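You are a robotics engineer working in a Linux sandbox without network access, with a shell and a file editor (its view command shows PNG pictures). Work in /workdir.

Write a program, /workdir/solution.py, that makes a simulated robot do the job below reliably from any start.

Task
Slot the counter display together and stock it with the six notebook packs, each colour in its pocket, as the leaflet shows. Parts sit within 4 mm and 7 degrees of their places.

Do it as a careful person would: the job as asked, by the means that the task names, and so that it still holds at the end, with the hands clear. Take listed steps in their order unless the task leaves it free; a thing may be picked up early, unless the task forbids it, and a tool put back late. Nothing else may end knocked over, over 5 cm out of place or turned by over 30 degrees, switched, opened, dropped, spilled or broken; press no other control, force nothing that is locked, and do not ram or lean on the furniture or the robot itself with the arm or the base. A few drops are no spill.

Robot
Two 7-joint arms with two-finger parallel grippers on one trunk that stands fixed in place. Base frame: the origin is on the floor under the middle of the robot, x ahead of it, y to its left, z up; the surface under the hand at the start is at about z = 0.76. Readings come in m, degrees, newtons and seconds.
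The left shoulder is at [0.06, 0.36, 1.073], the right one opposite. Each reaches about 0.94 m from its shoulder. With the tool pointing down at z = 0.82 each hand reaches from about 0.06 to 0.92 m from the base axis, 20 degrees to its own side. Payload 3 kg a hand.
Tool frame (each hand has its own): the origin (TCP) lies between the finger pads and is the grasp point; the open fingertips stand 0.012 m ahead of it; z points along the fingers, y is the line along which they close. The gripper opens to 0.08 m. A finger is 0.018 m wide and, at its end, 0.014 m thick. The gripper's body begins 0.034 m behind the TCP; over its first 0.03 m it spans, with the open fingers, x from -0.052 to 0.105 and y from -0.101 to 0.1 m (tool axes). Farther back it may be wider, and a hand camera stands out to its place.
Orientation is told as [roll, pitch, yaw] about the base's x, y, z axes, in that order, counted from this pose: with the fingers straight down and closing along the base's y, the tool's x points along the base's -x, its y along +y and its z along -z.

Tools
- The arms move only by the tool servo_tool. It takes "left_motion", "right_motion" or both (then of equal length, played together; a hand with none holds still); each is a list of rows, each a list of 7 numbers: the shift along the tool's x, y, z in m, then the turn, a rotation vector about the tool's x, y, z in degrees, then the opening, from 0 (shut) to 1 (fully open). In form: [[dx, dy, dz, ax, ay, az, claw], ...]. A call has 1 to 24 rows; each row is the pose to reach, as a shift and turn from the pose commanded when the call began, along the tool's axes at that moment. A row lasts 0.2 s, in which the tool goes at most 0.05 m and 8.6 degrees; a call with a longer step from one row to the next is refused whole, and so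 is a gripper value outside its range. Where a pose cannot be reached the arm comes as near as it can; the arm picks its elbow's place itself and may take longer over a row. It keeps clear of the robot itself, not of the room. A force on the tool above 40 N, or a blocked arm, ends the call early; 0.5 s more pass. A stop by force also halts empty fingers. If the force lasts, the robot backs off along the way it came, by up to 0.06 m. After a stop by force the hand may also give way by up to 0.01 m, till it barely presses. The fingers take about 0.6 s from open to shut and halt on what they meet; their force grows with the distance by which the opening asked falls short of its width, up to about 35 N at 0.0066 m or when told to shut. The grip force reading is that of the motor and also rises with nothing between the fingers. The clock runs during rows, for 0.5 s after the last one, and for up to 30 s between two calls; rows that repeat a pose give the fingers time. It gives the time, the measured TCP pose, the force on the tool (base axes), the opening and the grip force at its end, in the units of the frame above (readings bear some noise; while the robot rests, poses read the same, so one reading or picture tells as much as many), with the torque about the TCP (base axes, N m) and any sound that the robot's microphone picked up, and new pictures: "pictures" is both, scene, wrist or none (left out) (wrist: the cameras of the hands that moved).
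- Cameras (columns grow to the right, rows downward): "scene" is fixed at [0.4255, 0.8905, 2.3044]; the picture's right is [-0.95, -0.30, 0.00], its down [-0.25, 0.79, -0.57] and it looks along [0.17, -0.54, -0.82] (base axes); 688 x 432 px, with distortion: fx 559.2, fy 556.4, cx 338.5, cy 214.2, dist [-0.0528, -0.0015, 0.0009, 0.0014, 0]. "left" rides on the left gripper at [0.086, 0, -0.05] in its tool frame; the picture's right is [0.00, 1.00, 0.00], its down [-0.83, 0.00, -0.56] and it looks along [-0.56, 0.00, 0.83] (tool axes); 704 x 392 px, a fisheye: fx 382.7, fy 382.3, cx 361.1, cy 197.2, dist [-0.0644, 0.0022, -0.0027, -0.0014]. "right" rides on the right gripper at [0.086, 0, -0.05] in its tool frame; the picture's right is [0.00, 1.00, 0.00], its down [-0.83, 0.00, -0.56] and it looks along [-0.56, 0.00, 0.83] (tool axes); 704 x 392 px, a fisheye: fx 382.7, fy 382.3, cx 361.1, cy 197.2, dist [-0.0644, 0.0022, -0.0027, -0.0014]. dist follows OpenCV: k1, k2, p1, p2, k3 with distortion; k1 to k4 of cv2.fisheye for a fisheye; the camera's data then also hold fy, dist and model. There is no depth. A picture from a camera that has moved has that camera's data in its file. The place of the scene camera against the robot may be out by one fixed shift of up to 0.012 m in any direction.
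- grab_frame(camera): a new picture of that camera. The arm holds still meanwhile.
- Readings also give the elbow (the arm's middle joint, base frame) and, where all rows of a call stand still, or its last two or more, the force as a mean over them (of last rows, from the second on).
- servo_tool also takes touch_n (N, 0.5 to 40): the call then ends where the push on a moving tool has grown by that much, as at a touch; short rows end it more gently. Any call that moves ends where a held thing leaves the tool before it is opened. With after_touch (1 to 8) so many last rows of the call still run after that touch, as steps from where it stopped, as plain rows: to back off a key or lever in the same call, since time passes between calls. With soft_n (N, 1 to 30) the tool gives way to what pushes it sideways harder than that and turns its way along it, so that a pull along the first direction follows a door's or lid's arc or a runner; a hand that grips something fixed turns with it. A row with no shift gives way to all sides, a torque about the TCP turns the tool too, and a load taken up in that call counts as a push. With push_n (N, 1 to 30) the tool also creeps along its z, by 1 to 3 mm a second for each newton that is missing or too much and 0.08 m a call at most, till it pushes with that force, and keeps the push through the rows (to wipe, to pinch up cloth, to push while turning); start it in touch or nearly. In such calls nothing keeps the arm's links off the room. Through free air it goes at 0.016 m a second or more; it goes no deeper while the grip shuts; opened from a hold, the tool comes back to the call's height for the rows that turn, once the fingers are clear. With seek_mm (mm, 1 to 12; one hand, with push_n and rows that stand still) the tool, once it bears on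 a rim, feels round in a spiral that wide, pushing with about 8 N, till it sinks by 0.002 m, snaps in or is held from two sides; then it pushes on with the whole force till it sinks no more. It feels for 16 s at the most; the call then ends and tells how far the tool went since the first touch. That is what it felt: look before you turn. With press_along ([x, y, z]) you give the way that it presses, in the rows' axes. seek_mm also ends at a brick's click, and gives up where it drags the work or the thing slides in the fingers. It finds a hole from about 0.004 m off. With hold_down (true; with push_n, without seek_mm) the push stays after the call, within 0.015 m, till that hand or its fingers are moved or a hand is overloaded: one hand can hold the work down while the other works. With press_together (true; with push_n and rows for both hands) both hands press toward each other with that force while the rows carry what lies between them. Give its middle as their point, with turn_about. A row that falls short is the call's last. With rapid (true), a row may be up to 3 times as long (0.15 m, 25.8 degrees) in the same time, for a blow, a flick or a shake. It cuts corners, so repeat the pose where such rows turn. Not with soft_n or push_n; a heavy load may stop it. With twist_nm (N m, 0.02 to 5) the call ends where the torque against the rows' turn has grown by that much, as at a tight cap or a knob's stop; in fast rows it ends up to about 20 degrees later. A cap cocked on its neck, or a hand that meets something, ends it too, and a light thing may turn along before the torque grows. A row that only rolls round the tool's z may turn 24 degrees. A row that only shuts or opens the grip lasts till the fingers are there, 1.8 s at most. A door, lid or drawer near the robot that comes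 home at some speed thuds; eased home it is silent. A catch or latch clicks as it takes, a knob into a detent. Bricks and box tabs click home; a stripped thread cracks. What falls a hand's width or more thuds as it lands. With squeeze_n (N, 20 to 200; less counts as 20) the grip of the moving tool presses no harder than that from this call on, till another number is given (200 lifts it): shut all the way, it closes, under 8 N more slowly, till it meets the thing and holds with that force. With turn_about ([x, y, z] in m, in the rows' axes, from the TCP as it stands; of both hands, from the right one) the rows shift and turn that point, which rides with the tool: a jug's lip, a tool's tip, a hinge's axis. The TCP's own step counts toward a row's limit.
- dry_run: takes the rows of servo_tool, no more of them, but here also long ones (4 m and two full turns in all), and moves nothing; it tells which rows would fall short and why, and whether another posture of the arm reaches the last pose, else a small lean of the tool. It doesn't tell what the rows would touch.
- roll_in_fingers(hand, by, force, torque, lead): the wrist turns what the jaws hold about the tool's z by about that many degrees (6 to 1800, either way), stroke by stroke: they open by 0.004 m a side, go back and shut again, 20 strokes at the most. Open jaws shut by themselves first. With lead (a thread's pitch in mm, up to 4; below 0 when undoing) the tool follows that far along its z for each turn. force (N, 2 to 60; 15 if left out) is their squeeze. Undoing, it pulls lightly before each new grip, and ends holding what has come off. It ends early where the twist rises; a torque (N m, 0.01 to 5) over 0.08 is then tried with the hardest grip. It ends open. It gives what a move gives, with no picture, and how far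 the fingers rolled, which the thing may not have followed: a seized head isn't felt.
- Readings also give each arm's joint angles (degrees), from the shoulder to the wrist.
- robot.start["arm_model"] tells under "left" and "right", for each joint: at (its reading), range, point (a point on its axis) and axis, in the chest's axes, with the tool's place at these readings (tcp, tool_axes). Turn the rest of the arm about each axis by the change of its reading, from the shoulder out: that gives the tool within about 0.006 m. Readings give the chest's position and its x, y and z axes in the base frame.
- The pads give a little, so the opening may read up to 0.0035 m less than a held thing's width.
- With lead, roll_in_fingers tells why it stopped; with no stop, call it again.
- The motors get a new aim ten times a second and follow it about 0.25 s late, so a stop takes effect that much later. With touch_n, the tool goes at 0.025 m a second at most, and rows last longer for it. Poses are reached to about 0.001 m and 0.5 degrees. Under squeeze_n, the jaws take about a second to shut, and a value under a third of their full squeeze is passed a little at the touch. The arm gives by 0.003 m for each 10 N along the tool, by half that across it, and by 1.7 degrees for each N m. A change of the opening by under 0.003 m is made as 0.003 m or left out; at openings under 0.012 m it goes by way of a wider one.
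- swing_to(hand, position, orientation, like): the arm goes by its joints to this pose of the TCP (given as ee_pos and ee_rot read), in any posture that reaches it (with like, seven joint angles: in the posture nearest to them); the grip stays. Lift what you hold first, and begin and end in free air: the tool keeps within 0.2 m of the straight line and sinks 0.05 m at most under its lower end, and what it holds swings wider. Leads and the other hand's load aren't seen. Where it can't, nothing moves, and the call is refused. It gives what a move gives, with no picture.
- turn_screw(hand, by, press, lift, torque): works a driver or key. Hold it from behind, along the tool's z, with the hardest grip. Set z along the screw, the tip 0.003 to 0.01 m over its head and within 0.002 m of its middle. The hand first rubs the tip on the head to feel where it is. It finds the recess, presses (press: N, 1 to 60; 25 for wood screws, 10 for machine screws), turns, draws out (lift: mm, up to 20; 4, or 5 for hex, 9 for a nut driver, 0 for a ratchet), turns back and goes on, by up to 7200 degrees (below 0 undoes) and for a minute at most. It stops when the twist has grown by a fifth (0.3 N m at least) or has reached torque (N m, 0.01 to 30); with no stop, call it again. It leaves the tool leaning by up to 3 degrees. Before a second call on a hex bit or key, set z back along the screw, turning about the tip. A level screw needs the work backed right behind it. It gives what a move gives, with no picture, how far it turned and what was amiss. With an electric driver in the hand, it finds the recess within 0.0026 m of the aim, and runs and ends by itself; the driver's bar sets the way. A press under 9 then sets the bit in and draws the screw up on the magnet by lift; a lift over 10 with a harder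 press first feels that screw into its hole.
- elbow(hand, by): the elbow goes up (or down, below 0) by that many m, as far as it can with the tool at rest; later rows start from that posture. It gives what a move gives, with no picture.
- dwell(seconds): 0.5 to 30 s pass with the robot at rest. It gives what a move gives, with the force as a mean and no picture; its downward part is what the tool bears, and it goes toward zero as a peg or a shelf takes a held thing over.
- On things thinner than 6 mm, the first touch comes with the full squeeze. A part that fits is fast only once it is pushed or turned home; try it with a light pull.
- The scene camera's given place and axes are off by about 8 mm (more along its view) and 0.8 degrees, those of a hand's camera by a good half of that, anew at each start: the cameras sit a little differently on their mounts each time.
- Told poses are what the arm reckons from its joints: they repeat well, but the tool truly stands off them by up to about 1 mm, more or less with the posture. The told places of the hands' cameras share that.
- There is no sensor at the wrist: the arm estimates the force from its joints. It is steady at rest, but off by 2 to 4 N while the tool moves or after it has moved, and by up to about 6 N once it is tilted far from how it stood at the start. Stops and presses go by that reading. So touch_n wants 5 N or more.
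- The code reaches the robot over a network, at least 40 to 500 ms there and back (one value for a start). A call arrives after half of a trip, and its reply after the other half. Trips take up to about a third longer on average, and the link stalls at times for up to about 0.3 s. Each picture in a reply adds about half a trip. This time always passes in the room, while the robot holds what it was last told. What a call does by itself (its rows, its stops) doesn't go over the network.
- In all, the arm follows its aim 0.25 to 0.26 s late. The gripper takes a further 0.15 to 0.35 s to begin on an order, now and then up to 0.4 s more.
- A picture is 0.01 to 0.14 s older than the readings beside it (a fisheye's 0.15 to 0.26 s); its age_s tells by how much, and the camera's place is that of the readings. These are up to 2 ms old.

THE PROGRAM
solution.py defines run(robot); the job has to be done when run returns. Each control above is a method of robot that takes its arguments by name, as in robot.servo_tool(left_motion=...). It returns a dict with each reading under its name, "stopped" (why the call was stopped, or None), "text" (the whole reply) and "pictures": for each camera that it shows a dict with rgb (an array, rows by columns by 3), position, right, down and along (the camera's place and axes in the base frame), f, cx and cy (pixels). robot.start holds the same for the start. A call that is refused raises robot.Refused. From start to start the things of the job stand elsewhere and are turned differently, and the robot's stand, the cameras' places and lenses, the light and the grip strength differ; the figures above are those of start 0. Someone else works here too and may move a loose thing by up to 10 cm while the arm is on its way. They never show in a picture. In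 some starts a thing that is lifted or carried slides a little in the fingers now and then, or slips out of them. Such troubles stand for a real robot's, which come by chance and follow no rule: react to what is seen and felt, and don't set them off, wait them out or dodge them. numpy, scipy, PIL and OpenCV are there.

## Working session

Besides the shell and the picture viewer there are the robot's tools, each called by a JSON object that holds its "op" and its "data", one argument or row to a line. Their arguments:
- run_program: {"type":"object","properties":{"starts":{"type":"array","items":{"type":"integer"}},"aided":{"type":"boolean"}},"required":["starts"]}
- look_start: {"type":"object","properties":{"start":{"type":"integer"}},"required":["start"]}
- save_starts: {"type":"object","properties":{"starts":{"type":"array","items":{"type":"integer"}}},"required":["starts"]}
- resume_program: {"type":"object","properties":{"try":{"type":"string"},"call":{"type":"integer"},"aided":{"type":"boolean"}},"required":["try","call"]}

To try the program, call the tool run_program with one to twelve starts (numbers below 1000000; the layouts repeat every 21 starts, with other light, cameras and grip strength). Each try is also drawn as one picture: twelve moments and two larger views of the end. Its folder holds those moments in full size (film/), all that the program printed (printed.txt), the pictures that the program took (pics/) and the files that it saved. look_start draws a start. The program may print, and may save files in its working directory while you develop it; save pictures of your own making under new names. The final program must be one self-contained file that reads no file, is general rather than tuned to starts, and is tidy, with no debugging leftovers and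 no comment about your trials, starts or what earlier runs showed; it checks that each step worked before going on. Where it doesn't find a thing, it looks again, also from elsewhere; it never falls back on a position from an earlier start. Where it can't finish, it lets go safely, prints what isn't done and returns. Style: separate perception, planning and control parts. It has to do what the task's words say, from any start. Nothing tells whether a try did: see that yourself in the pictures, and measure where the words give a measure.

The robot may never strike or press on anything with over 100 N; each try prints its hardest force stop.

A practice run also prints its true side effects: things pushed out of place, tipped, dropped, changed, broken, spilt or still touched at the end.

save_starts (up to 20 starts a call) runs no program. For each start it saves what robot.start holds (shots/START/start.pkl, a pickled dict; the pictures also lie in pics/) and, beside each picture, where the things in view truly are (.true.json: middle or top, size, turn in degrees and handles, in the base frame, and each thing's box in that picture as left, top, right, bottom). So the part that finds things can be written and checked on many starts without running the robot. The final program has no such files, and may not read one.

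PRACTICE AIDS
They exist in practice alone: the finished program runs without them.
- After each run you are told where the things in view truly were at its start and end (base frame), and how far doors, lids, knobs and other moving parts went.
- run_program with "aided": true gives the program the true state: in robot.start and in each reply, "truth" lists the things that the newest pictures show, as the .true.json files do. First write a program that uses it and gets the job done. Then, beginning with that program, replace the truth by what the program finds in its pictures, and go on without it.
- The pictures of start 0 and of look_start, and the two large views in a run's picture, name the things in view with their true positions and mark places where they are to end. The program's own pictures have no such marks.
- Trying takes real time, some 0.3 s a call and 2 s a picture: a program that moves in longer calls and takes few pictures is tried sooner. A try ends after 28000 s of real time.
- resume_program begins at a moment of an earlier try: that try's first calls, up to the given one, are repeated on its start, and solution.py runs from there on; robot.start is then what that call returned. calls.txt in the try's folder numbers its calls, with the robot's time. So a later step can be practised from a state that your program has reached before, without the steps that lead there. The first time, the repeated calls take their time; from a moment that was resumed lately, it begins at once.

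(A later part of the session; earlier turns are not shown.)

```bash
cd /workdir && cat src/c_planning.py
```

```text
# ======================================================================================
# PLANNING
# ======================================================================================

DOWN = np.diag([-1.0, 1.0, -1.0, 1.0])          # the tool with its fingers straight down
SIDE = {"left": 1, "right": -1}
OTHER = {"left": "right", "right": "left"}
SHOULDER = {hand: np.array([0.06, 0.36 * SIDE[hand], 1.073]) for hand in HANDS}
UPPER_ARM, FOREARM, FOREARM_KINK, WRIST_OFFSET, WRIST_TO_TCP = 0.3266, 0.3928, 12.0, 0.088, 0.207
LONGEST_STRETCH, SHORTEST_STRETCH, FARTHEST_ACROSS = 0.711, 0.24, 0.28
TWIST_MIDDLE, TWIST_SPAN = -45.0, 157.0         # of the last joint
CAMERA_IN_TOOL, CAMERA_DIP = np.array([0.086, 0, -0.05]), 56.0


def tool_pose(position, yaw=0.0, pitch=0.0):
    return pose(position, yaw, pitch) @ DOWN


def backed_off(tool, distance):
    return tool @ pose((0, 0, -distance))


def wrist(hand, tool):
    """The wrist's distance from the shoulder and the last joint's angle, with the elbow up."""
    axis = tool[:3, 2]
    forearm = flange = tool[:3, 3] - WRIST_TO_TCP * axis - SHOULDER[hand]
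    for _ in range(2):
        out = unit(forearm - (forearm @ axis) * axis)
        centre = flange - WRIST_OFFSET * out
        length = np.linalg.norm(centre)
        cosine = (length ** 2 + FOREARM ** 2 - UPPER_ARM ** 2) / (2 * length * FOREARM)
        droop = np.arccos(min(cosine, 1.0)) + np.radians(FOREARM_KINK)
        under = unit(centre * centre[2] / length ** 2 - EZ)
        forearm = centre / length * np.cos(droop) + under * np.sin(droop)
    twist = SIDE[hand] * np.degrees(np.arctan2(-out @ tool[:3, 1], -out @ tool[:3, 0]))
    return length, TWIST_MIDDLE + wrap(twist - TWIST_MIDDLE)


def reaches(hand, tool):
    length, twist = wrist(hand, tool)
    return (SHORTEST_STRETCH <= length <= LONGEST_STRETCH and abs(twist - TWIST_MIDDLE) <= TWIST_SPAN
            and -SIDE[hand] * tool[1, 3] <= FARTHEST_ACROSS)


def within_reach(hand, tool):
    """The pose, drawn toward the shoulder as far as the arm's length demands."""
    for _ in range(6):
        excess = wrist(hand, tool)[0] - LONGEST_STRETCH
        if excess <= 0:
            break
        tool = pose(unit((SHOULDER[hand] - tool[:3, 3]) * (1, 1, 0)) * (excess + 0.0003)) @ tool
    return tool


def leg(hand, start, end, step=0.04, turn=7.5):
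    """Poses along a straight line, with the tool turning the way round that the wrist can go."""
    def coordinates(tool):
        tilt = unit(np.cross(-EZ, tool[:3, 2])) * np.degrees(np.arccos(np.clip(-tool[2, 2], -1, 1)))
        out = tool[:3, 3] - SHOULDER[hand]
        middle = np.degrees(np.arctan2(out[1], out[0])) + TWIST_MIDDLE * SIDE[hand]
        yaw = yaw_of(step_pose([0, 0, 0, *-tilt]) @ tool @ DOWN)
        return np.r_[tool[:3, 3], tilt[:2], middle + wrap(yaw - middle)]

    first, change = coordinates(start), coordinates(end) - coordinates(start)
    if gap_between(start, end)[1] < 10:
        change[5] = wrap(change[5])
    count = int(max(np.linalg.norm(change[:3]) / step, np.linalg.norm(change[3:]) / turn)) + 1
    return [step_pose([*values[:5], 0]) @ pose(yaw=values[5]) @ DOWN
            for values in (first + change * (i + 1) / count for i in range(count))]


def box_gaps(first, second, poses):
    """For each pose of the first boxes in the frame of the second, a lower bound of their
    distance, from the axes that may separate them. Boxes come as (lows, highs)."""
    turns = poses[:, :3, :3]
    own, eye = turns.transpose(0, 2, 1), np.broadcast_to(np.eye(3), turns.shape)
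    mixed = np.cross(eye[:, :, None], own[:, None] + (1e-7, 2e-7, 3e-7)).reshape(-1, 9, 3)
    axes = np.concatenate([eye, own, unit(mixed)], axis=1)
    middles = (first[0] + first[1]) / 2 @ own + poses[:, None, :3, 3]
    at_first = axes @ middles.transpose(0, 2, 1)
    half_first = np.abs(axes @ turns) @ (first[1] - first[0]).T / 2
    at_second, half_second = axes @ (second[0] + second[1]).T / 2, np.abs(axes) @ (second[1] - second[0]).T / 2
    gaps = np.abs(at_first[..., None] - at_second[:, :, None]) - half_first[..., None] - half_second[:, :, None]
    return gaps.max(1).min((1, 2))


def clearance(movers, poses, scene, most=0.06):
    """For each pose, the room between the scene and the bodies that ride in that pose's frame."""
    poses = np.reshape(poses, (-1, 4, 4))
    room = np.full(len(poses), most)
    for mover, body in itertools.product(movers, scene):
        relative = inverse(body.pose) @ poses @ mover.pose
        middles = relative[:, :3, :3] @ mover.shape.middle + relative[:, :3, 3]
        outside = np.maximum(np.abs(middles - body.shape.middle) - body.shape.size / 2, 0)
        near = np.linalg.norm(outside, axis=1) - np.linalg.norm(mover.shape.size) / 2 < room
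        if near.any():
            gaps = box_gaps((mover.shape.lows, mover.shape.highs), (body.shape.lows, body.shape.highs),
                            relative[near])
            room[near] = np.minimum(room[near], gaps)
    return room


def hand_movers(opening, load=None, grip=None):
    """The bodies that ride with a tool: the hand, and what it holds."""
    movers = hand_bodies(np.eye(4), opening)
    return movers + [Body(load.kind, inverse(grip))] if load else movers


def route(hand, start, goal, movers, scene):
    """Up, across and down, at the lowest height that leaves enough room."""
    floor = max(start[2, 3], goal[2, 3])
    wanted = min(0.035, 0.9 * clearance(movers, goal, scene)[0])
    best = None
    for height in np.arange(floor, max(1.33, floor + 0.01), 0.025):
        corners = [start, *(within_reach(hand, raised(end, height - end[2, 3])) for end in (start, goal)), goal]
        pairs = [pair for pair in zip(corners, corners[1:])]
        up, across, down = (clearance(movers, leg(hand, *pair, 0.012, 4), scene).min() for pair in pairs)
        room = min(across, wanted) + 3 * min(up, down, 0)
        if best is None or room > best[0] + 0.002:
            best = room, min(across, up, down), pairs
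        if room >= wanted:
            break
    _, room, pairs = best
    path = [tool for pair in pairs if max(gap_between(*pair)) > 1e-4 for tool in leg(hand, *pair)]
    return [within_reach(hand, tool) for tool in path[:-1]] + [goal], room


def lift_for(movers, tool, scene, room):
    """How far the tool has to be raised till its bodies have that much room."""
    lifts = np.arange(0, 0.3, 0.001)
    enough = clearance(movers, [raised(tool, lift) for lift in lifts], scene, room + 0.001) >= room
    return lifts[np.argmax(enough)]


class Grasp:
    """A way to take a part: the hand, and the tool's pose in the part's frame."""

    def __init__(self, hand, grip, cost):
        self.hand, self.grip, self.cost = hand, grip, cost


def both_ways(*values):
    return sorted({sign * value for value in values for sign in (-1, 1)})


# For each kind of part: places along its top edge, depths of the fingertips under that edge,
# and turns of the tool about its closing line.
RISER_DEPTH = 0.013
GRIPS = {
    "panel": ((NOTCH_AT[-1],), (0.024,), (0,)),
    **dict.fromkeys([*BOARD_HEIGHT, "header"], (both_ways(0, 0.035, 0.05, 0.058, 0.068), (0.024, 0.018, 0.012), (0,))),
    **dict.fromkeys(["low riser", "tall riser"], (both_ways(0, 0.015, 0.03), (RISER_DEPTH,), both_ways(0, 20))),
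    "pack": (both_ways(0, 0.012, 0.024, 0.034), (0.0175,), both_ways(0, 15, 30)),
    "post": ((0,), (0.024,), both_ways(*range(0, 70, 6))),
}


def width_of(part):
    return 0.029 if part.kind == "pack" else part.shape.size[1]


def gape_for(part):
    """How far the fingers open round a part."""
    return width_of(part) + 0.011


def hold_for(part):
    """The opening to ask for and the hardest squeeze: the risers are light cartons."""
    if "riser" in part.kind:
        return width_of(part) - 0.004, 20
    return 0.0, 24 if part.kind == "pack" else 200


def grasps(part):
    for hand, along, depth, pitch, yaw in itertools.product(HANDS, *GRIPS[part.kind], (0, 180)):
        grip = tool_pose((along, 0, part.shape.size[2] - depth + FINGER_TIP)) @ pose(pitch=pitch, yaw=yaw)
        camera = apply(grip, CAMERA_IN_TOOL)
        if part.kind == "post":
            poor_view = camera[2] < grip[2, 3] + 0.045
        else:
            poor_view = camera[0] * along < 0
        yield Grasp(hand, grip, 20 * abs(along) - 100 * depth + abs(pitch) / 20 + 2 * poor_view)


def turns_of(part):
    """The turns that leave a part looking the same."""
    return [pose(yaw=yaw) for yaw in ((0, 180) if "riser" in part.kind else (0,))]


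def cost_of(grasp):
    return np.inf if grasp is None else grasp.cost


def in_reach(grasp, place):
    """Whether the hand can hold the part there, and a little above."""
    return all(reaches(grasp.hand, raised(place @ grasp.grip, lift)) for lift in (0, 0.035))


def plan_grasp(part, scene, goal=None, goal_scene=(), least=0.002):
    """The best grasp that has reach and room both where the part is and at its goal."""
    others = [body for body in scene if body is not part]
    places = [part.pose] if goal is None else [part.pose, goal]
    options = [grasp for grasp in grasps(part) if all(in_reach(grasp, place) for place in places)]
    for grasp in options:
        grasp.cost += sum(3 * max(0, wrist(grasp.hand, place @ grasp.grip)[0] - 0.5) for place in places)
    best = None
    for grasp in sorted(options, key=lambda option: option.cost):
        if best and grasp.cost >= best.cost:
            break
        approach = [backed_off(part.pose @ grasp.grip, back) for back in (0, 0.015, 0.03)]
        rooms = [clearance(hand_movers(gape_for(part)), approach, others).min()]
        if goal is not None:
            rooms.append(clearance(hand_movers(gape_for(part)), goal @ grasp.grip, goal_scene)[0])
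        grasp.cost += sum(200 * max(0, 0.01 - room) for room in rooms)
        if min(rooms) >= least and (best is None or grasp.cost < best.cost):
            best = grasp
    return best


def looking_pose(target, bearing, distance, dip=CAMERA_DIP, tilt=0.0):
    """The tool's pose whose camera sees the target from that far, along that bearing and dip."""
    tool = tool_pose((0, 0, 0), bearing, -tilt)
    ray = pose(yaw=bearing, pitch=dip)[:3, 0]
    return pose(target - distance * ray - apply(tool, CAMERA_IN_TOOL)) @ tool


def plan_lookout(hand, target, bearings, scene, keep_off=(), distances=(0.24, 0.28, 0.32, 0.36, 0.4, 0.45),
                 slants=((45, 0), (35, 12), (60, 0))):
    """Where an empty hand can stand to see the target: near to it, and along a liked bearing."""
    options = itertools.product(enumerate(bearings), enumerate(distances), enumerate(slants))
    movers = hand_movers(FULL_OPENING)
    for (_, bearing), (_, distance), (_, slant) in sorted(options, key=lambda o: sum(rank for rank, _ in o)):
        tool = looking_pose(target, bearing, distance, *slant)
        if (reaches(hand, tool) and tool[2, 3] > TABLE_Z + 0.06 and clearance(movers, tool, scene)[0] >= 0.03
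                and clearance(movers, tool, keep_off, 0.08)[0] >= 0.07):
            return tool
    return None


TABLE_FRONT = 0.39                              # no thing is set down nearer than this
SITE_X, SITE_YAW = 0.53, -90.0
SITE_SHIFT, SITE_TURN = 0.015, 6.0              # how near to the site is near enough


def plan_site(plinth, scene):
    """Where the display is to be built: facing the robot, in reach of both hands, clear of the racks."""
    sites = [pose((SITE_X, y, TABLE_Z), SITE_YAW) for y in np.arange(-0.12, 0.121, 0.01)]
    deep = Body("plinth", pose((0, 0.05, 0)), Shape().block(*plinth.shape.size[:2] + (0, 0.1), PLINTH_TOP))
    room = clearance([deep], sites, scene, 0.06)
    return sites[int(np.argmax(room - 0.2 * np.abs([site[1, 3] for site in sites])))]


def turn_to(place, goal):
    return wrap(yaw_of(goal) - yaw_of(place))


def swept_by(plinth, site):
    """The room that the plinth takes on its way to the site, and with the fingertips that turn it there."""
    shift, turn = site[:3, 3] - plinth.pose[:3, 3], turn_to(plinth.pose, site)
    wide = Shape().block(*plinth.shape.size[:2] + 0.04 * (abs(turn) > SITE_TURN), PLINTH_TOP)
    return ([Body("plinth", pose(shift * share) @ plinth.pose) for share in np.linspace(0, 1, 6)]
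            + [Body("plinth", site @ pose(yaw=-turn * share), wide) for share in np.linspace(0, 1, 2 + int(abs(turn) / 12))])


def free_run(hand, tools, scene):
    """The first of these poses, as far as the shut hand has reach and room."""
    tools = list(itertools.takewhile(lambda tool: reaches(hand, tool), tools))
    return tools and tools[:np.argmin(np.r_[clearance(hand_movers(0.0), tools, scene, 0.01) >= 0.008, False])]


def plan_drag(plinth, site, scene):
    """Fingertips on the plinth's leading rim draw it toward the site. Returns the hand and its poses."""
    shift = site[:3, 3] - plinth.pose[:3, 3]
    heading, rim = unit(shift @ plinth.pose[:3, :3]), plinth.shape.size[:2] / 2 - 0.017
    point = apply(plinth.pose, heading / np.max(np.abs(heading[:2]) / rim) + (PLINTH_TOP + FINGER_TIP) * EZ)
    runs = [(hand, free_run(hand, [tool_pose(point + shift * share, yaw * SIDE[hand])
                                   for share in np.linspace(0, 1, 20)], scene))
            for hand, yaw in itertools.product(HANDS, (-90, -45, -135, 0))]
    return max(((hand, run) for hand, run in runs if len(run) > 3), default=None,
               key=lambda option: len(option[1]) - wrist(option[0], option[1][0])[0])


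def plan_turn(plinth, site, scene):
    """Both hands take the plinth between their shut fingertips and turn it toward the site as far as
    they can. Returns each hand's pose in the plinth's frame, and the plinth's poses."""
    turn, half, movers = turn_to(plinth.pose, site), plinth.shape.size / 2, hand_movers(0.0)
    shift = site[:3, 3] - plinth.pose[:3, 3]
    places = [pose(shift * min(1, share * abs(turn) / 30)) @ plinth.pose @ pose(yaw=turn * share)
              for share in np.linspace(0, 1, 2 + int(abs(turn) / 3))]

    def holds(hand, out):
        sideways = np.sign(turn) * np.cross(EZ, out)
        for share, yaw in itertools.product(both_ways(0, 0.5, 1), range(0, 360, 45)):
            lever = share * min(0.07, np.abs(sideways) @ half - 0.025)
            away = np.abs(out) @ half + np.abs(out @ pose(yaw=yaw)[:3, :3]) @ (0.009, 0.017, 0) + 0.007
            grip = tool_pose(out * away + sideways * lever + (0.014 + FINGER_TIP) * EZ, yaw)
            tools = itertools.takewhile(lambda tool: SIDE[hand] * (tool[1, 3] - plinth.pose[1, 3]) > 0.06,
                                        (place @ grip for place in places))
            run = free_run(hand, tools, scene)
            if len(run) >= min(4, len(places)):
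                yield grip, lever, len(run), SIDE[hand] * run[len(run) // 2][1, 0]

    options = []
    for out in (EX, EY, -EX, -EY):
        for pair in itertools.product(holds("left", out), holds("right", -out)):
            grips, levers, counts, cameras_out = zip(*pair)
            if 0 <= sum(levers) <= 0.08:
                options.append((min(counts) + sum(cameras_out) / 2 - 10 * abs(levers[0] - levers[1]), min(counts), grips))
    for _, count, (left, right) in sorted(options, key=lambda option: -option[0]):
        if clearance(movers, inverse(right) @ left, movers, 0.1)[0] >= 0.085:
            return {"left": left, "right": right}, places[:count]
    return None


def plan_nudge(riser, scene):
    """A riser that has no room for the hand round it is drawn along its length by a fingertip on
    its top, till it has. Returns the hand and its poses."""
    others, shape = [body for body in scene if body is not riser], [Body(riser.kind, np.eye(4))]
    top = apply(riser.pose, (0, 0, riser.shape.size[2] + FINGER_TIP))
    for distance in sorted(both_ways(*np.arange(0.02, 0.25, 0.02)), key=abs):
        shifts = [pose(riser.pose[:3, 0] * distance * share) for share in np.linspace(0.1, 1, 10)]
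        moved = Body(riser.kind, shifts[-1] @ riser.pose)
        if (moved.middle[0] < TABLE_FRONT or clearance(shape, [s @ riser.pose for s in shifts], others).min() < 0.008
                or plan_grasp(moved, others, least=0.008) is None):
            continue
        for hand, tilt, yaw in itertools.product(sorted(HANDS, key=lambda h: -SIDE[h] * top[1]), (0, 15), range(0, 360, 30)):
            tool = tool_pose(top, yaw, 0) @ pose(pitch=-tilt)
            path = [tool, *(shift @ tool for shift in shifts)]
            if all(reaches(hand, step) for step in path) and clearance(hand_movers(0), path, others).min() >= 0.008:
                return hand, path
    return None


def table_spots(near, span):
    """Places on the strip of table in front of the racks, the nearest first."""
    spots = [pose((x, y, TABLE_Z), yaw) for x in np.arange(TABLE_FRONT, 0.6, 0.025) for y in np.arange(*span, 0.025)
             for yaw in (0, 90) if (y > span[0] + 0.04 if yaw else x > TABLE_FRONT + 0.02)]
    return sorted(spots, key=lambda spot: np.linalg.norm(spot[:3, 3] - near))


STAND_PULL, STAND_TURN = 0.04, 20.0             # well short of putting it out of place


def plan_pull(rack, scene):
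    """Where a rack is to be drawn so that its parts come within reach. The post stand, which
    stays there, is drawn only a little and turned to face the arm."""
    base = rack[0]
    origin, yaw = base.pose[:3, 3], yaw_of(base.pose)
    if base.kind == "post stand":
        way = unit((SHOULDER["left" if origin[1] > 0 else "right"] - origin) * (1, 1, 0))
        turn = np.clip(wrap(np.degrees(np.arctan2(way[1], way[0])) + 90 - yaw, 180), -STAND_TURN, STAND_TURN)
        goals = [pose(origin + way * STAND_PULL * share, yaw + turn) for share in (1, 0.75, 0.5, 0.25, 0)]
    else:
        goals = [base.pose @ pose((0, -pull, 0)) for pull in np.arange(0.025, 0.2, 0.01)]
        goals = [goal for goal in goals if all_in_reach(rack, pose((0.008, 0, 0)) @ goal)]
    return next((goal for goal in goals if clearance([Body(base.kind, np.eye(4))], goal, scene)[0] >= 0.008), None)


def all_in_reach(rack, place):
    """Whether the rack's parts could be taken from straight above, were it at that place."""
    motion = place @ inverse(rack[0].pose)
    return all(any(grasp.grip[2, 2] < -0.99 and in_reach(grasp, motion @ part.pose) for grasp in grasps(part))
               for part in rack[1:])
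```

```bash
cd /workdir && cat src/d_control.py
```

```text
# ======================================================================================
# CONTROL
# ======================================================================================

class Trouble(Exception):
    """A step did not go as planned."""


class Arms:
    """Moves the arms through poses of the base frame, and keeps their latest readings."""

    ROWS = 22

    def __init__(self, robot):
        self.robot, self.state = robot, robot.start
        self.aim = {hand: self.tool(hand) for hand in HANDS}
        self.claw = {hand: min(1.0, self.opening(hand) / FULL_OPENING) for hand in HANDS}

    def tool(self, hand):
        roll, pitch, yaw = self.state[f"{hand}_ee_rot"]
        return pose(self.state[f"{hand}_ee_pos"], yaw, pitch, roll) @ DOWN

    def opening(self, hand):
        return self.state[f"{hand}_gripper_width"]

    def force(self, hand):
        return np.array(self.state[f"{hand}_contact_force"])

    def picture(self, hand):
        return self.robot.grab_frame(camera=hand)["pictures"][hand]

    def follow(self, paths, **options):
        """Takes each hand through its poses, one row each. Returns why it stopped early, if so."""
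        for first in range(0, max(map(len, paths.values())), self.ROWS):
            pieces = {hand: path[first:first + self.ROWS] for hand, path in paths.items()}
            motions = {f"{hand}_motion": [[*pose_step(inverse(self.aim[hand]) @ tool).tolist(), self.claw[hand]]
                                          for tool in piece] for hand, piece in pieces.items()}
            self.state = self.robot.servo_tool(**motions, **options)
            for hand, piece in pieces.items():
                self.aim[hand] = self.tool(hand) if self.state["stopped"] else piece[-1]
            if self.state["stopped"]:
                return self.state["stopped"]
        return None

    def travel(self, hand, path):
        """A move through free air."""
        stopped = self.follow({hand: path})
        distance, angle = gap_between(self.tool(hand), path[-1])
        if not stopped and (distance > 0.002 or angle > 1):
            self.aim[hand] = self.tool(hand)
            stopped = self.follow({hand: leg(hand, self.aim[hand], path[-1]) + path[-1:]})
            distance, angle = gap_between(self.tool(hand), path[-1])
        if stopped or distance > 0.008 or angle > 3:
            self.aim[hand] = self.tool(hand)
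            raise Trouble(f"the {hand} hand did not arrive: {stopped or 'it fell short'}")
        self.aim[hand] = blend(self.aim[hand], self.tool(hand), 0.3)

    def straight(self, hand, goal, step=0.03):
        self.travel(hand, leg(hand, self.aim[hand], goal, step))

    def settle(self, hand, goal, point, tolerance=0.0003):
        """Goes to the pose, then trims it till a point of the tool's frame reads as in place."""
        self.straight(hand, goal, 0.015)
        for _ in range(3):
            miss = apply(goal, point) - apply(self.tool(hand), point)
            if np.linalg.norm(miss) < tolerance:
                break
            self.follow({hand: [pose(0.8 * miss) @ self.aim[hand]] * 2})

    def probe(self, hand, shifts, newtons=8.0):
        """Moves through shifts from the present aim till the tool touches. Tells whether it did."""
        stopped = self.follow({hand: [pose(shift) @ self.aim[hand] for shift in shifts]}, touch_n=newtons)
        return stopped is not None

    def carry_between(self, motions):
        """Both hands press toward each other while they make these motions."""
        self.follow({hand: [motion @ self.aim[hand] for motion in motions] for hand in HANDS},
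                    push_n=12, press_together=True)
        self.aim = {hand: self.tool(hand) for hand in HANDS}

    def set_opening(self, hand, width, squeeze=200):
        claw = float(np.clip(width / FULL_OPENING, 0, 1))
        if claw != self.claw[hand]:
            self.claw[hand] = claw
            self.follow({hand: [self.aim[hand]] * 2}, squeeze_n=squeeze)
```

```bash
cd /workdir && head -c 29000 src/e_job.py
```

```text
# ======================================================================================
# JOB
# ======================================================================================

REST = {hand: tool_pose((0.38, 0.57 * SIDE[hand], 1.06)) for hand in HANDS}
SURVEYS = (
    (("left", (0.4, 0.22, 1.12), 0, 0), ("left", (0.6, 0.25, 1.12), 0, 0),
     ("right", (0.4, -0.2, 1.12), 0, 0), ("right", (0.62, -0.2, 1.13), -25, 0),
     ("right", (0.74, -0.4, 1.13), 10, -10)),
    (("left", (0.42, 0.45, 1.15), -50, 0), ("left", (0.66, 0.3, 1.15), -90, 0),
     ("left", (0.42, 0.15, 1.15), 30, 0), ("right", (0.42, -0.15, 1.15), -30, 0),
     ("right", (0.45, -0.5, 1.15), 40, 0), ("right", (0.72, -0.2, 1.15), -40, -10)),
)
GOOD_FIT = 0.5


class Table:
    """What stands where, as far as the pictures have shown. A group is a thing on the table,
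    followed by the parts that it holds."""

    def __init__(self):
        self.mounts = {hand: np.eye(4) for hand in HANDS}
        self.display = loaded("plinth")
        self.racks = [loaded("board rack", BOARD_RACK), loaded("pack rack", PACK_RACK),
                      loaded("post stand", POST_STAND)]
        self.loose = []

    @property
    def groups(self):
        return [self.display, *self.racks, *self.loose]

    @property
    def racked(self):
        return [body for rack in self.racks for body in rack]

    def scene(self, without=()):
        return [body for group in self.groups for body in group if body not in without]

    def group_of(self, body):
        return next(group for group in self.groups if body in group)

    def remove(self, body):
        self.group_of(body).remove(body)
        self.loose = [group for group in self.loose if group]

    def read(self, views):
        """Finds the whole kit. Returns the name of something that it could not find, if any."""
        scene = []
        for group in [self.display, *self.racks]:
            find(views, group, scene)
            scene += group
            if support(views, group, scene) < 0.7 * GOOD_FIT:
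                return group[0].kind
        self.loose = []
        self.calibrate(views, self.groups)
        wanted = ["low riser", "tall riser"] * 2
        while wanted:
            riser = find_loose(views, set(wanted), self.scene())
            if riser is None:
                return wanted[0]
            wanted.remove(riser.kind)
            self.loose.append([riser])
        self.calibrate(views, self.groups)
        packs = self.racks[1][1:]
        for pack, colour in zip(packs, pack_colours(views, packs, self.scene())):
            pack.name = f"{colour} pack"
        return None

    def calibrate(self, views, groups):
        """Finds how each camera truly sits on its hand, from its views of things of known shape."""
        mounts = {hand: Freedom([view for view in views if view.hand == hand], [0.002] * 3 + [0.5] * 3)
                  for hand in HANDS}
        for view in views:
            view.pose = view.told @ self.mounts[view.hand]
        refine(views, [body for group in groups for body in group], self.scene(),
               [*mounts.values(), *map(on_table, groups), *unsteady(views)], (6, 4, 2.5, 2))
        for hand, freedom in mounts.items():
            self.mounts[hand] = self.mounts[hand] @ step_pose(freedom.moved)

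    def confirm(self, views, group, span=0.012, held=()):
        """Looks for a group near where it was. Tells whether it is there."""
        before, scene = group[0].pose, [*self.scene(), *held]
        level = pose((*before[:2, 3], TABLE_Z), yaw_of(before))
        place_bodies(group, level)
        search(views, group, scene, level, [span, span, 0, 0, 0, 300 * span], budget=1500)
        refine(views, group, scene, [on_table(group), *unsteady(views)])
        if support(views, group, scene) >= GOOD_FIT:
            return True
        place_bodies(group, level)
        return False

    def find_again(self, views, group):
        """Looks far and wide for a group that is no longer where it was."""
        before, others = group[0].pose, self.scene(without=group)
        starts = [before @ pose((x, y, 0), yaw) for x, y, yaw in
                  itertools.product((-0.08, 0, 0.08), (-0.08, 0, 0.08), (-30, 0, 30))]
        for look in (lambda: hunt(views, group, others, starts, 0.04, 15), lambda: find(views, group, others)):
            look()
            if support(views, group, self.scene()) >= GOOD_FIT:
                return True
            place_bodies(group, before)
        return False

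    def measure_part(self, views, part, spread, span):
        """Fits one part on its own, beside the group that it stands in. It is taken to be about
        where it should be, unless another place within the span fits clearly better."""
        scene, expected, fits = self.scene(), part.pose, []
        for spans, bonus in ((None, 0.06), ([*span, 0, 0, 0], 0.0)):
            part.pose = expected
            if spans:
                search(views, [part], scene, expected, spans, budget=1500)
            refine(views, [part], scene, [Freedom([part], spread, part.pose)])
            fits.append((support(views, [part], scene) + bonus, part.pose))
        fit, part.pose = max(fits, key=lambda result: result[0])
        return fit >= 0.8 * GOOD_FIT

    def measure_held(self, views, part, tool, span):
        """Fits a held part and the display at once; the first view is that of the holding hand."""
        scene = [*self.scene(), part]
        search(views, [part], scene, tool, [span, 0, span, 0, 1000 * span, 0])
        refine(views, [*self.display, part], scene,
               [Freedom([part], [0.003, 0.0003, 0.003, 0.4, 3, 0.4], tool),
                Freedom(self.display, [0.002, 0.002, 0.001, 0.15, 0.15, 0.5], self.display[0].pose),
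                *unsteady(views[1:], 0.001, 0.3)])
        return support(views, [part], scene) >= 0.8 * GOOD_FIT


def leaflet():
    """The leaflet's steps: the name of each part, and its place on the plinth."""
    steps = [("panel", panel_place(x)) for x in SLOT_X]
    steps += [(kind, board_place(kind)) for kind in BOARD_HEIGHT]
    steps += [(kind, pocket_place(row, side)) for row, kind in ((1, "low riser"), (2, "tall riser"))
              for side in (0, 1)]
    steps += [(f"{colour} pack", pocket_place(row, side, POCKET_FLOOR[row]))
              for row, colours in enumerate(POCKETS) for side, colour in enumerate(colours)]
    return steps + [("post", post_place(x)) for x in HOLE_X] + [("header", HEADER_PLACE)]


class Job:
    def __init__(self, robot):
        self.arms, self.table = Arms(robot), Table()
        self.held = {}                  # hand: (part, the tool's pose in the part's frame)
        self.steps = leaflet()
        self.site, self.homes = None, {}

    # ---- Moving and looking

    def view(self, hand):
        arms = self.arms
        return View(arms.picture(hand), hand, self.table.mounts[hand],
                    {h: arms.tool(h) for h in HANDS}, {h: arms.opening(h) for h in HANDS})

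    def movers(self, hand):
        return hand_movers(self.arms.opening(hand), *self.held.get(hand, ()))

    def hand_at(self, hand, tool=None):
        bodies = self.movers(hand)
        move_bodies(bodies, self.arms.aim[hand] if tool is None else tool)
        return bodies

    def go(self, hand, goal, first_right=True):
        """Takes a hand and its load along a free route; an idle hand in the way goes to rest first."""
        other, start = OTHER[hand], self.arms.aim[hand]
        path, room = route(hand, start, goal, self.movers(hand), self.table.scene())
        if room < -0.002:
            raise Trouble(f"there is no free way for the {hand} hand")
        if first_right and other not in self.held and goal is not REST[hand]:
            if clearance(self.movers(hand), path, self.hand_at(other), 0.08).min() < 0.065:
                self.go(other, REST[other])
        self.arms.travel(hand, path)

    def look_from(self, hand, tool):
        self.arms.set_opening(hand, FULL_OPENING)
        self.go(hand, tool)
        return self.view(hand)

    def look_at(self, hand, target, bearings, **options):
        """A view of the target by an empty hand, whose bearings count toward the other side."""
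        keep_off = self.hand_at(OTHER[hand]) if OTHER[hand] in self.held else []
        tool = plan_lookout(hand, target, [-SIDE[hand] * bearing for bearing in bearings],
                            self.table.scene(), keep_off, **options)
        if tool is None:
            raise Trouble(f"the {hand} hand finds no place to look from")
        return self.look_from(hand, tool)

    def survey(self):
        views = []
        for hand in HANDS:
            self.arms.straight(hand, raised(self.arms.aim[hand], 1.12 - self.arms.aim[hand][2, 3]))
        for stations in SURVEYS:
            for hand in HANDS:
                self.arms.straight(OTHER[hand], raised(REST[OTHER[hand]], 0.06), 0.045)
                for _, position, yaw, pitch in (station for station in stations if station[0] == hand):
                    self.arms.straight(hand, tool_pose(position, yaw, pitch), 0.045)
                    views.append(self.view(hand))
            missing = self.table.read(views)
            if missing is None:
                return
        raise Trouble(f"the {missing} was not found")

    def locate(self, group, views, span=0.012):
        """Makes sure of a group's place from these views, or else from further ones."""
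        held = [body for hand in self.held for body in self.hand_at(hand)[2:]]
        if self.table.confirm(views, group, span, held):
            return
        target = group[0].middle
        hands = sorted((hand for hand in HANDS if hand not in self.held), key=lambda h: -SIDE[h] * target[1])
        views = []
        for bearings in ((0, 30), (60, 90), (-40, -20)):
            views.append(self.look_at(hands[0], target, bearings, distances=(0.42, 0.48, 0.55), slants=((58, 0), (45, 0))))
            if self.table.find_again(views, group):
                return
        raise Trouble(f"the {group[0].name} is lost")

    # ---- Taking and putting down

    def take(self, part, plan):
        """Grips a part. The plan gives the grasp for the part's present place."""
        group = self.table.group_of(part)
        for _ in range(6):
            grasp = plan()
            if grasp is None:
                raise Trouble(f"the {part.name} cannot be gripped where it is")
            hand, before = grasp.hand, part.pose
            above = within_reach(hand, backed_off(part.pose @ grasp.grip, 0.065))
            views = [self.look_from(hand, above)]
            self.locate(group, views)
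            if gap_between(before, part.pose)[0] > 0.008 or gap_between(before, part.pose)[1] > 5:
                continue
            if part is not group[0] and not self.table.measure_part(views, part, [0.001, 0.001, 0, 1, 0, 0.5], (0.004, 0.002, 0)):
                raise Trouble(f"the {part.name} is not in its rack")
            if self.close_on(part, grasp):
                return hand
        raise Trouble(f"the {part.name} could not be gripped")

    def close_on(self, part, grasp):
        arms, hand, tool, width = self.arms, grasp.hand, part.pose @ grasp.grip, width_of(part)
        arms.set_opening(hand, gape_for(part))
        arms.straight(hand, within_reach(hand, backed_off(tool, 0.035)))
        stopped = arms.follow({hand: leg(hand, arms.aim[hand], tool, 0.005)}, touch_n=8)
        if not stopped:
            arms.settle(hand, tool, np.zeros(3), 0.0006)
            asked, squeeze = hold_for(part)
            arms.set_opening(hand, asked, squeeze)
            if max(asked + 0.002, width - 0.003) < arms.opening(hand) < width + 0.003:
                self.held[hand] = part, grasp.grip
                return True
            arms.set_opening(hand, gape_for(part))
        arms.straight(hand, within_reach(hand, backed_off(tool, 0.04)))
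        return False

    def lift_out(self, hand):
        part, grip = self.held[hand]
        self.table.remove(part)
        up = (self.arms.aim[hand] @ inverse(grip))[:3, 2]
        self.arms.straight(hand, pose(0.035 * up) @ self.arms.aim[hand], 0.008)

    def let_go(self, hand):
        part, grip = self.held.pop(hand)
        self.arms.set_opening(hand, gape_for(part))
        away = raised(backed_off(self.arms.aim[hand], 0.035), 0.01)
        self.arms.straight(hand, within_reach(hand, away), 0.012)

    def lower(self, hand, distance, newtons=8.0):
        """Goes down that far, gently at first and at last. Returns how much of the way is left."""
        start = self.arms.tool(hand)[2, 3]
        depths = np.linspace(0, distance, int(np.ceil(distance / 0.0012)) + 1)[1:]
        if len(depths) > 20:
            depths = np.r_[depths[:7], np.linspace(depths[7], depths[-8], 8), depths[-7:]]
        self.arms.probe(hand, [-depth * EZ for depth in depths], newtons)
        return distance - (start - self.arms.tool(hand)[2, 3])

    # ---- Making room

    def frame_at_site(self):
        return [Body("plinth", self.site), *(Body(kind, self.site @ place) for kind, place in self.steps
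                                             if kind == "panel" or kind in BOARD_HEIGHT),
                *self.table.display[1:]]

    def clear_away(self, zone):
        """Sets aside the risers that stand in the zone, or where they could not be gripped later."""
        table, frame, goals = self.table, self.frame_at_site(), {}

        def fine(riser, others):
            place = next(place for name, place in self.steps if name == riser.kind)
            pocket = raised(self.site @ place, self.drop_height(riser))
            return (clearance([Body(riser.kind, np.eye(4))], riser.pose, zone)[0] >= 0.02
                    and any(plan_grasp(riser, others + frame, pocket @ turn, frame) for turn in turns_of(riser)))

        def plan(riser):
            others = table.scene(without=[riser])
            low, high = sorted(rack[0].pose[1, 3] for rack in table.racks[:2])
            spots = table_spots(riser.pose[:3, 3], (low - 0.115, high + 0.25))
            rooms = clearance([Body(riser.kind, np.eye(4))], spots, [*others, *frame, *zone])
            for margin, (spot, room) in itertools.product((0.05, 0.025), zip(spots, rooms)):
                if room >= margin and fine(Body(riser.kind, spot), others):
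                    options = [(plan_grasp(riser, others, spot @ turn, others), spot @ turn) for turn in turns_of(riser)]
                    options = [option for option in options if option[0]]
                    if options:
                        grasp, goals[riser] = min(options, key=lambda option: option[0].cost)
                        return grasp
            return None

        for _ in range(12):
            risers = [riser for riser, in table.loose
                      if not fine(riser, table.scene(without=[riser, *table.display]))]
            if not risers:
                return
            free = [riser for riser in risers if plan_grasp(riser, table.scene())]
            if not free:
                self.nudge(risers[0])
                continue
            riser = max(free, key=lambda body: body.middle[2])
            hand = self.take(riser, lambda: plan(riser))
            self.lift_out(hand)
            self.go(hand, raised(goals[riser] @ self.held[hand][1], 0.015))
            self.lower(hand, 0.017)
            riser.pose = goals[riser]
            table.loose.append([riser])
            self.let_go(hand)
        raise Trouble("the risers could not be set aside")

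    def nudge(self, riser):
        plan = plan_nudge(riser, self.table.scene())
        if plan is None:
            raise Trouble(f"the {riser.name} is hemmed in")
        self.drag(self.table.group_of(riser), *plan, 6)

    def bring_plinth(self):
        """Slides the plinth to where both hands reach all of it, and turns it to face the robot."""
        table, plinth = self.table, self.table.display[0]
        self.site = plan_site(plinth, table.racked)
        for attempt in range(12):
            distance, angle = gap_between(plinth.pose, self.site)
            slack = 1 + attempt // 8
            if distance < slack * SITE_SHIFT and angle < slack * SITE_TURN:
                return
            if distance > SITE_SHIFT * (1 if angle < SITE_TURN else 1.6):
                self.drag_plinth()
            else:
                self.turn_plinth()
        raise Trouble("the plinth could not be brought within reach")

    def hover(self, tools, group):
        """Brings shut hands over these poses. Tells whether the group still stands as it did."""
        before = group[0].pose
        for hand in HANDS:
            if hand not in tools or len(tools) > 1 and hand == "right":
                self.go(hand, REST[hand])
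        for hand, tool in tools.items():
            self.arms.set_opening(hand, 0)
            self.go(hand, raised(tool, 0.05), False)
        self.locate(group, [self.view(hand) for hand in tools])
        distance, angle = gap_between(before, group[0].pose)
        return distance < 0.005 and angle < 2

    def rise_and_see(self, hands, group):
        aim = self.arms.aim
        self.arms.follow({hand: [raised(aim[hand], lift) for lift in (0.01, 0.04, 0.07, 0.1)] for hand in hands})
        aim.update({hand: self.arms.tool(hand) for hand in hands})
        self.locate(group, [self.view(hand) for hand in hands], 0.03)

    def drag(self, group, hand, tools, newtons):
        """Draws a thing over the table with shut fingertips on its top."""
        arms = self.arms
        if self.hover({hand: tools[0]}, group):
            arms.straight(hand, raised(tools[0], 0.006))
            if self.lower(hand, 0.012, 6) > 0.001:
                start = arms.tool(hand)
                path = [pose(tool[:3, 3] - tools[0][:3, 3]) @ arms.aim[hand] for tool in tools]
                arms.follow({hand: path[:1] * 2 + path}, push_n=newtons)
                arms.aim[hand] = arms.tool(hand)
                move_bodies(group, pose((arms.tool(hand) - start)[:3, 3] * (1, 1, 0)))
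            self.rise_and_see([hand], group)

    def drag_plinth(self):
        display = self.table.display
        self.clear_away(swept_by(display[0], self.site))
        plan = plan_drag(display[0], self.site, self.table.scene(without=display))
        if plan is None:
            raise Trouble("no hand gets at the plinth")
        self.drag(display, *plan, 15)

    def turn_plinth(self):
        arms, display = self.arms, self.table.display
        self.clear_away(swept_by(display[0], self.site))
        plan = plan_turn(display[0], self.site, self.table.scene(without=display))
        if plan is None:
            plan = plan_turn(display[0], self.site, self.table.racked)
            if plan is None:
                raise Trouble("there is no room to turn the plinth")
            hands = [body for grip in plan[0].values() for place in plan[1] for body in hand_bodies(place @ grip, 0)]
            self.clear_away(swept_by(display[0], self.site) + hands)
        grips, places = plan
        tools = {hand: places[0] @ grip for hand, grip in grips.items()}
        if not self.hover(tools, display):
            return
        down = {hand: [raised(tool, lift) for lift in np.linspace(0.045, 0, 10)] for hand, tool in tools.items()}
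        if not arms.follow(down, touch_n=10):
            arms.carry_between([np.eye(4)] * 10)
            arms.carry_between([place @ inverse(places[0]) for place in places])
            place_bodies(display, places[-1])
            apart = unit(arms.tool("left")[:3, 3] - arms.tool("right")[:3, 3])
            arms.follow({hand: [pose(apart * SIDE[hand] * 0.008) @ arms.aim[hand]] * 2 for hand in HANDS})
        self.rise_and_see(HANDS, display)

    def calibrate(self):
        plinth, views = self.table.display[0], []
        for hand in HANDS:
            for bearing, distance in ((0, 0.24), (85, 0.3), (160, 0.24), (60, 0.2)):
                views.append(self.look_at(hand, plinth.middle, (bearing, bearing - 20, bearing + 20),
                                          distances=distance + np.array([0, 0.04, 0.08, 0.14]), slants=((60, 0),)))
        self.locate(self.table.display, views)
        self.table.calibrate(views, [self.table.display])

    def slide_rack(self, rack, goal):
        """Slides a rack over the table by the foremost part in it."""
        table = self.table
        self.clear_away([Body(rack[0].kind, goal)])
        handle = min(rack[1:], key=lambda part: part.middle[0])
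        hand = self.take(handle, lambda: plan_grasp(handle, table.scene(), goal @ inverse(rack[0].pose) @ handle.pose,
                                                    table.scene(without=rack)))
        motion = goal @ inverse(rack[0].pose)
        self.arms.follow({hand: leg(hand, self.arms.aim[hand], motion @ self.arms.aim[hand], 0.005, 2)})
        move_bodies(rack, motion)
        self.let_go(hand)

    def pull_rack(self, rack):
        goal = plan_pull(rack, self.table.scene(without=[*rack, *(riser for riser, in self.table.loose)]))
        if goal is not None:
            self.homes.setdefault(rack[0], rack[0].pose)
            self.slide_rack(rack, goal)

    def return_racks(self):
        """A rack that was drawn far goes back as soon as its far parts are out."""
        for rack in self.table.racks:
            home = self.homes.get(rack[0])
            if home is not None and rack[0].kind != "post stand" and rack[1:] and all_in_reach(rack, home):
                if gap_between(rack[0].pose, home)[0] > 0.03:
                    self.slide_rack(rack, home)

    # ---- Fitting a part

    def drop_height(self, part):
        """Fingers do not fit into a pocket, so a riser is let go from the pocket's mouth."""
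        if "riser" not in part.kind:
            return 0.0
        wall = BOARD_HEIGHT["high board" if part.kind == "low riser" else "tall board"]
        return wall - part.shape.size[2] + RISER_DEPTH + 0.003

    def fetch(self, name, place):
        """Takes the handiest part of that name. Returns the hand and the place, turned to suit it."""
        table, places = self.table, {}

        def plan(part):
            options = [(plan_grasp(part, table.scene(), raised(table.display[0].pose @ place @ turn, self.drop_height(part)),
                                   table.scene(without=[part])), place @ turn) for turn in turns_of(part)]
            grasp, places[part] = min(options, key=lambda option: cost_of(option[0]))
            return grasp

        def choose():
            parts = [part for part in table.scene(without=table.display) if part.name == name]
            return min(parts, key=lambda part: (name != "panel" and cost_of(plan(part)), part.middle[0]))

        part = choose()
        group = table.group_of(part)
        if name == "post":
            too_far = group[0] not in self.homes and max(cost_of(plan(post)) for post in group[1:]) > 0.5
        else:
            too_far = part is not group[0] and not any(in_reach(grasp, part.pose) for grasp in grasps(part))
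        if too_far:
            self.pull_rack(group)
        elif part is group[0] and plan(part) is None:
            self.clear_away([])
        part = choose()
        hand = self.take(part, lambda: plan(part))
        self.lift_out(hand)
        return hand, places[part]

    def watch(self, hand, target, kind):
        """The other hand's view of the place where the part goes in."""
        bearings = {"panel": (70, 55, 85), "post": (100, 115, 85)}.get(kind, (45, 30, 60))
        return self.look_at(OTHER[hand], target, bearings)

    def align(self, hand, place, lift, span, watcher=None):
        """Measures the held part against the display, then brings it that high over its place.
        Returns by how much its foot was off."""
        part, grip = self.held[hand]
        views = [self.view(hand), watcher or self.view(OTHER[hand])]
        tool = self.arms.tool(hand)
        part.pose = tool @ inverse(grip)
        self.locate(self.table.display, views, 0.004)
        if not self.table.measure_held(views, part, tool, span):
            raise Trouble(f"the {part.name} is not to be seen in the fingers")
        grip = inverse(part.pose) @ tool
        self.held[hand] = part, grip
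        goal = self.table.display[0].pose @ raised(place, lift)
        foot = np.outer((-0.5, 0.5), part.shape.size * EX)
        miss = np.abs(apply(goal, foot) - apply(part.pose, foot))[:, :2].max()
        self.arms.settle(hand, goal @ grip, apply(inverse(grip), foot[1]))
        return miss

    def insert(self, hand, place):
        table, arms = self.table, self.arms
        part, grip = self.held[hand]
        plinth, drop = table.display[0], self.drop_height(part)
        if part.kind == "panel":
            corner = pose((0.07, 0, 0))
            entering = place @ corner @ pose(pitch=2.5) @ inverse(corner)
        else:
            entering = place
        body = [Body(part.kind, np.eye(4))]
        high = max(drop, lift_for(body, plinth.pose @ entering, table.display, 0.014)) + 0.02
        low = max(drop, lift_for(body, plinth.pose @ entering, table.display, 0.004))
        self.go(hand, plinth.pose @ raised(entering, high) @ grip)
        watcher = self.watch(hand, apply(plinth.pose @ raised(entering, low), (0, 0, 0.02)), part.kind)
        self.align(hand, entering, low + 0.002, 0.012, watcher)
        for attempt in range(6):
            for _ in range(3):
                if self.align(hand, entering, low, 0.003) < 0.0012:
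                    break
            if part.kind == "panel":
                self.slot_in(hand, entering, place)
            elif low > drop:
                self.lower(hand, low - drop + 0.0035 * (not drop))
            if self.height_over(hand, place) < drop + 0.0025:
                return
            arms.straight(hand, raised(arms.aim[hand], low - self.height_over(hand, place)), 0.01)
            arms.straight(hand, plinth.pose @ raised(entering, low + 0.002) @ self.held[hand][1], 0.01)
        raise Trouble(f"the {part.name} does not go in")

    def height_over(self, hand, place):
        """How high the held part is over that place on the plinth."""
        return (self.arms.tool(hand) - self.table.display[0].pose @ place @ self.held[hand][1])[2, 3]

    def slot_in(self, hand, entering, place):
        """A panel's back corner finds the slot first; then its foot follows and is levelled."""
        arms, across = self.arms, self.table.display[0].pose[:3, 0]
        grip, deep = self.held[hand][1], SLOT_DEPTH - 0.012
        for width in (0, 0.003, 0.0045):
            if self.height_over(hand, entering) > deep + 0.003:
                if width:
                    sweep = [across * width * share - 0.001 * EZ for share in np.sin(np.linspace(0, 2 * np.pi, 21))]
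                    arms.follow({hand: [pose(shift) @ arms.aim[hand] for shift in sweep]})
                self.lower(hand, self.height_over(hand, entering) - deep, 6)
        if self.height_over(hand, entering) <= deep + 0.003:
            level = arms.aim[hand] @ inverse(entering @ grip) @ place @ grip
            arms.follow({hand: leg(hand, arms.aim[hand], level, 0.002, 0.8)})
            self.lower(hand, self.height_over(hand, place) + 0.0035)

    def check(self, hand, part, place):
        """Measures where the part has come to stand on the display."""
        table = self.table
        part.pose = table.display[0].pose @ place
        table.display.append(part)
        self.arms.set_opening(hand, FULL_OPENING)
        views = [self.view(hand), self.view(OTHER[hand])]
        self.locate(table.display, views, 0.004)
        seen = table.measure_part(views, part, [0.002, 0.001, 0.001, 1, 0.5, 0.5], (0.006, 0.003, 0.008))
        middle = pose(part.shape.middle)
        distance, angle = gap_between(table.display[0].pose @ place @ middle, part.pose @ middle)
        if not seen or distance > 0.003 or angle > 4:
            raise Trouble(f"the {part.name} does not sit in its place")

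    def fit(self, name, place):
        hand, place = self.fetch(name, place)
        part = self.held[hand][0]
        self.insert(hand, place)
        self.let_go(hand)
        self.check(hand, part, place)
        self.return_racks()

    def stages(self):
        yield self.survey
        yield self.bring_plinth
        yield self.calibrate
        for name, place in list(self.steps):
            yield lambda: (self.fit(name, place), self.steps.pop(0))


def run(robot):
    job = Job(robot)
    for stage in job.stages():
        stage()
    for hand in HANDS:
        job.go(hand, REST[hand])
```

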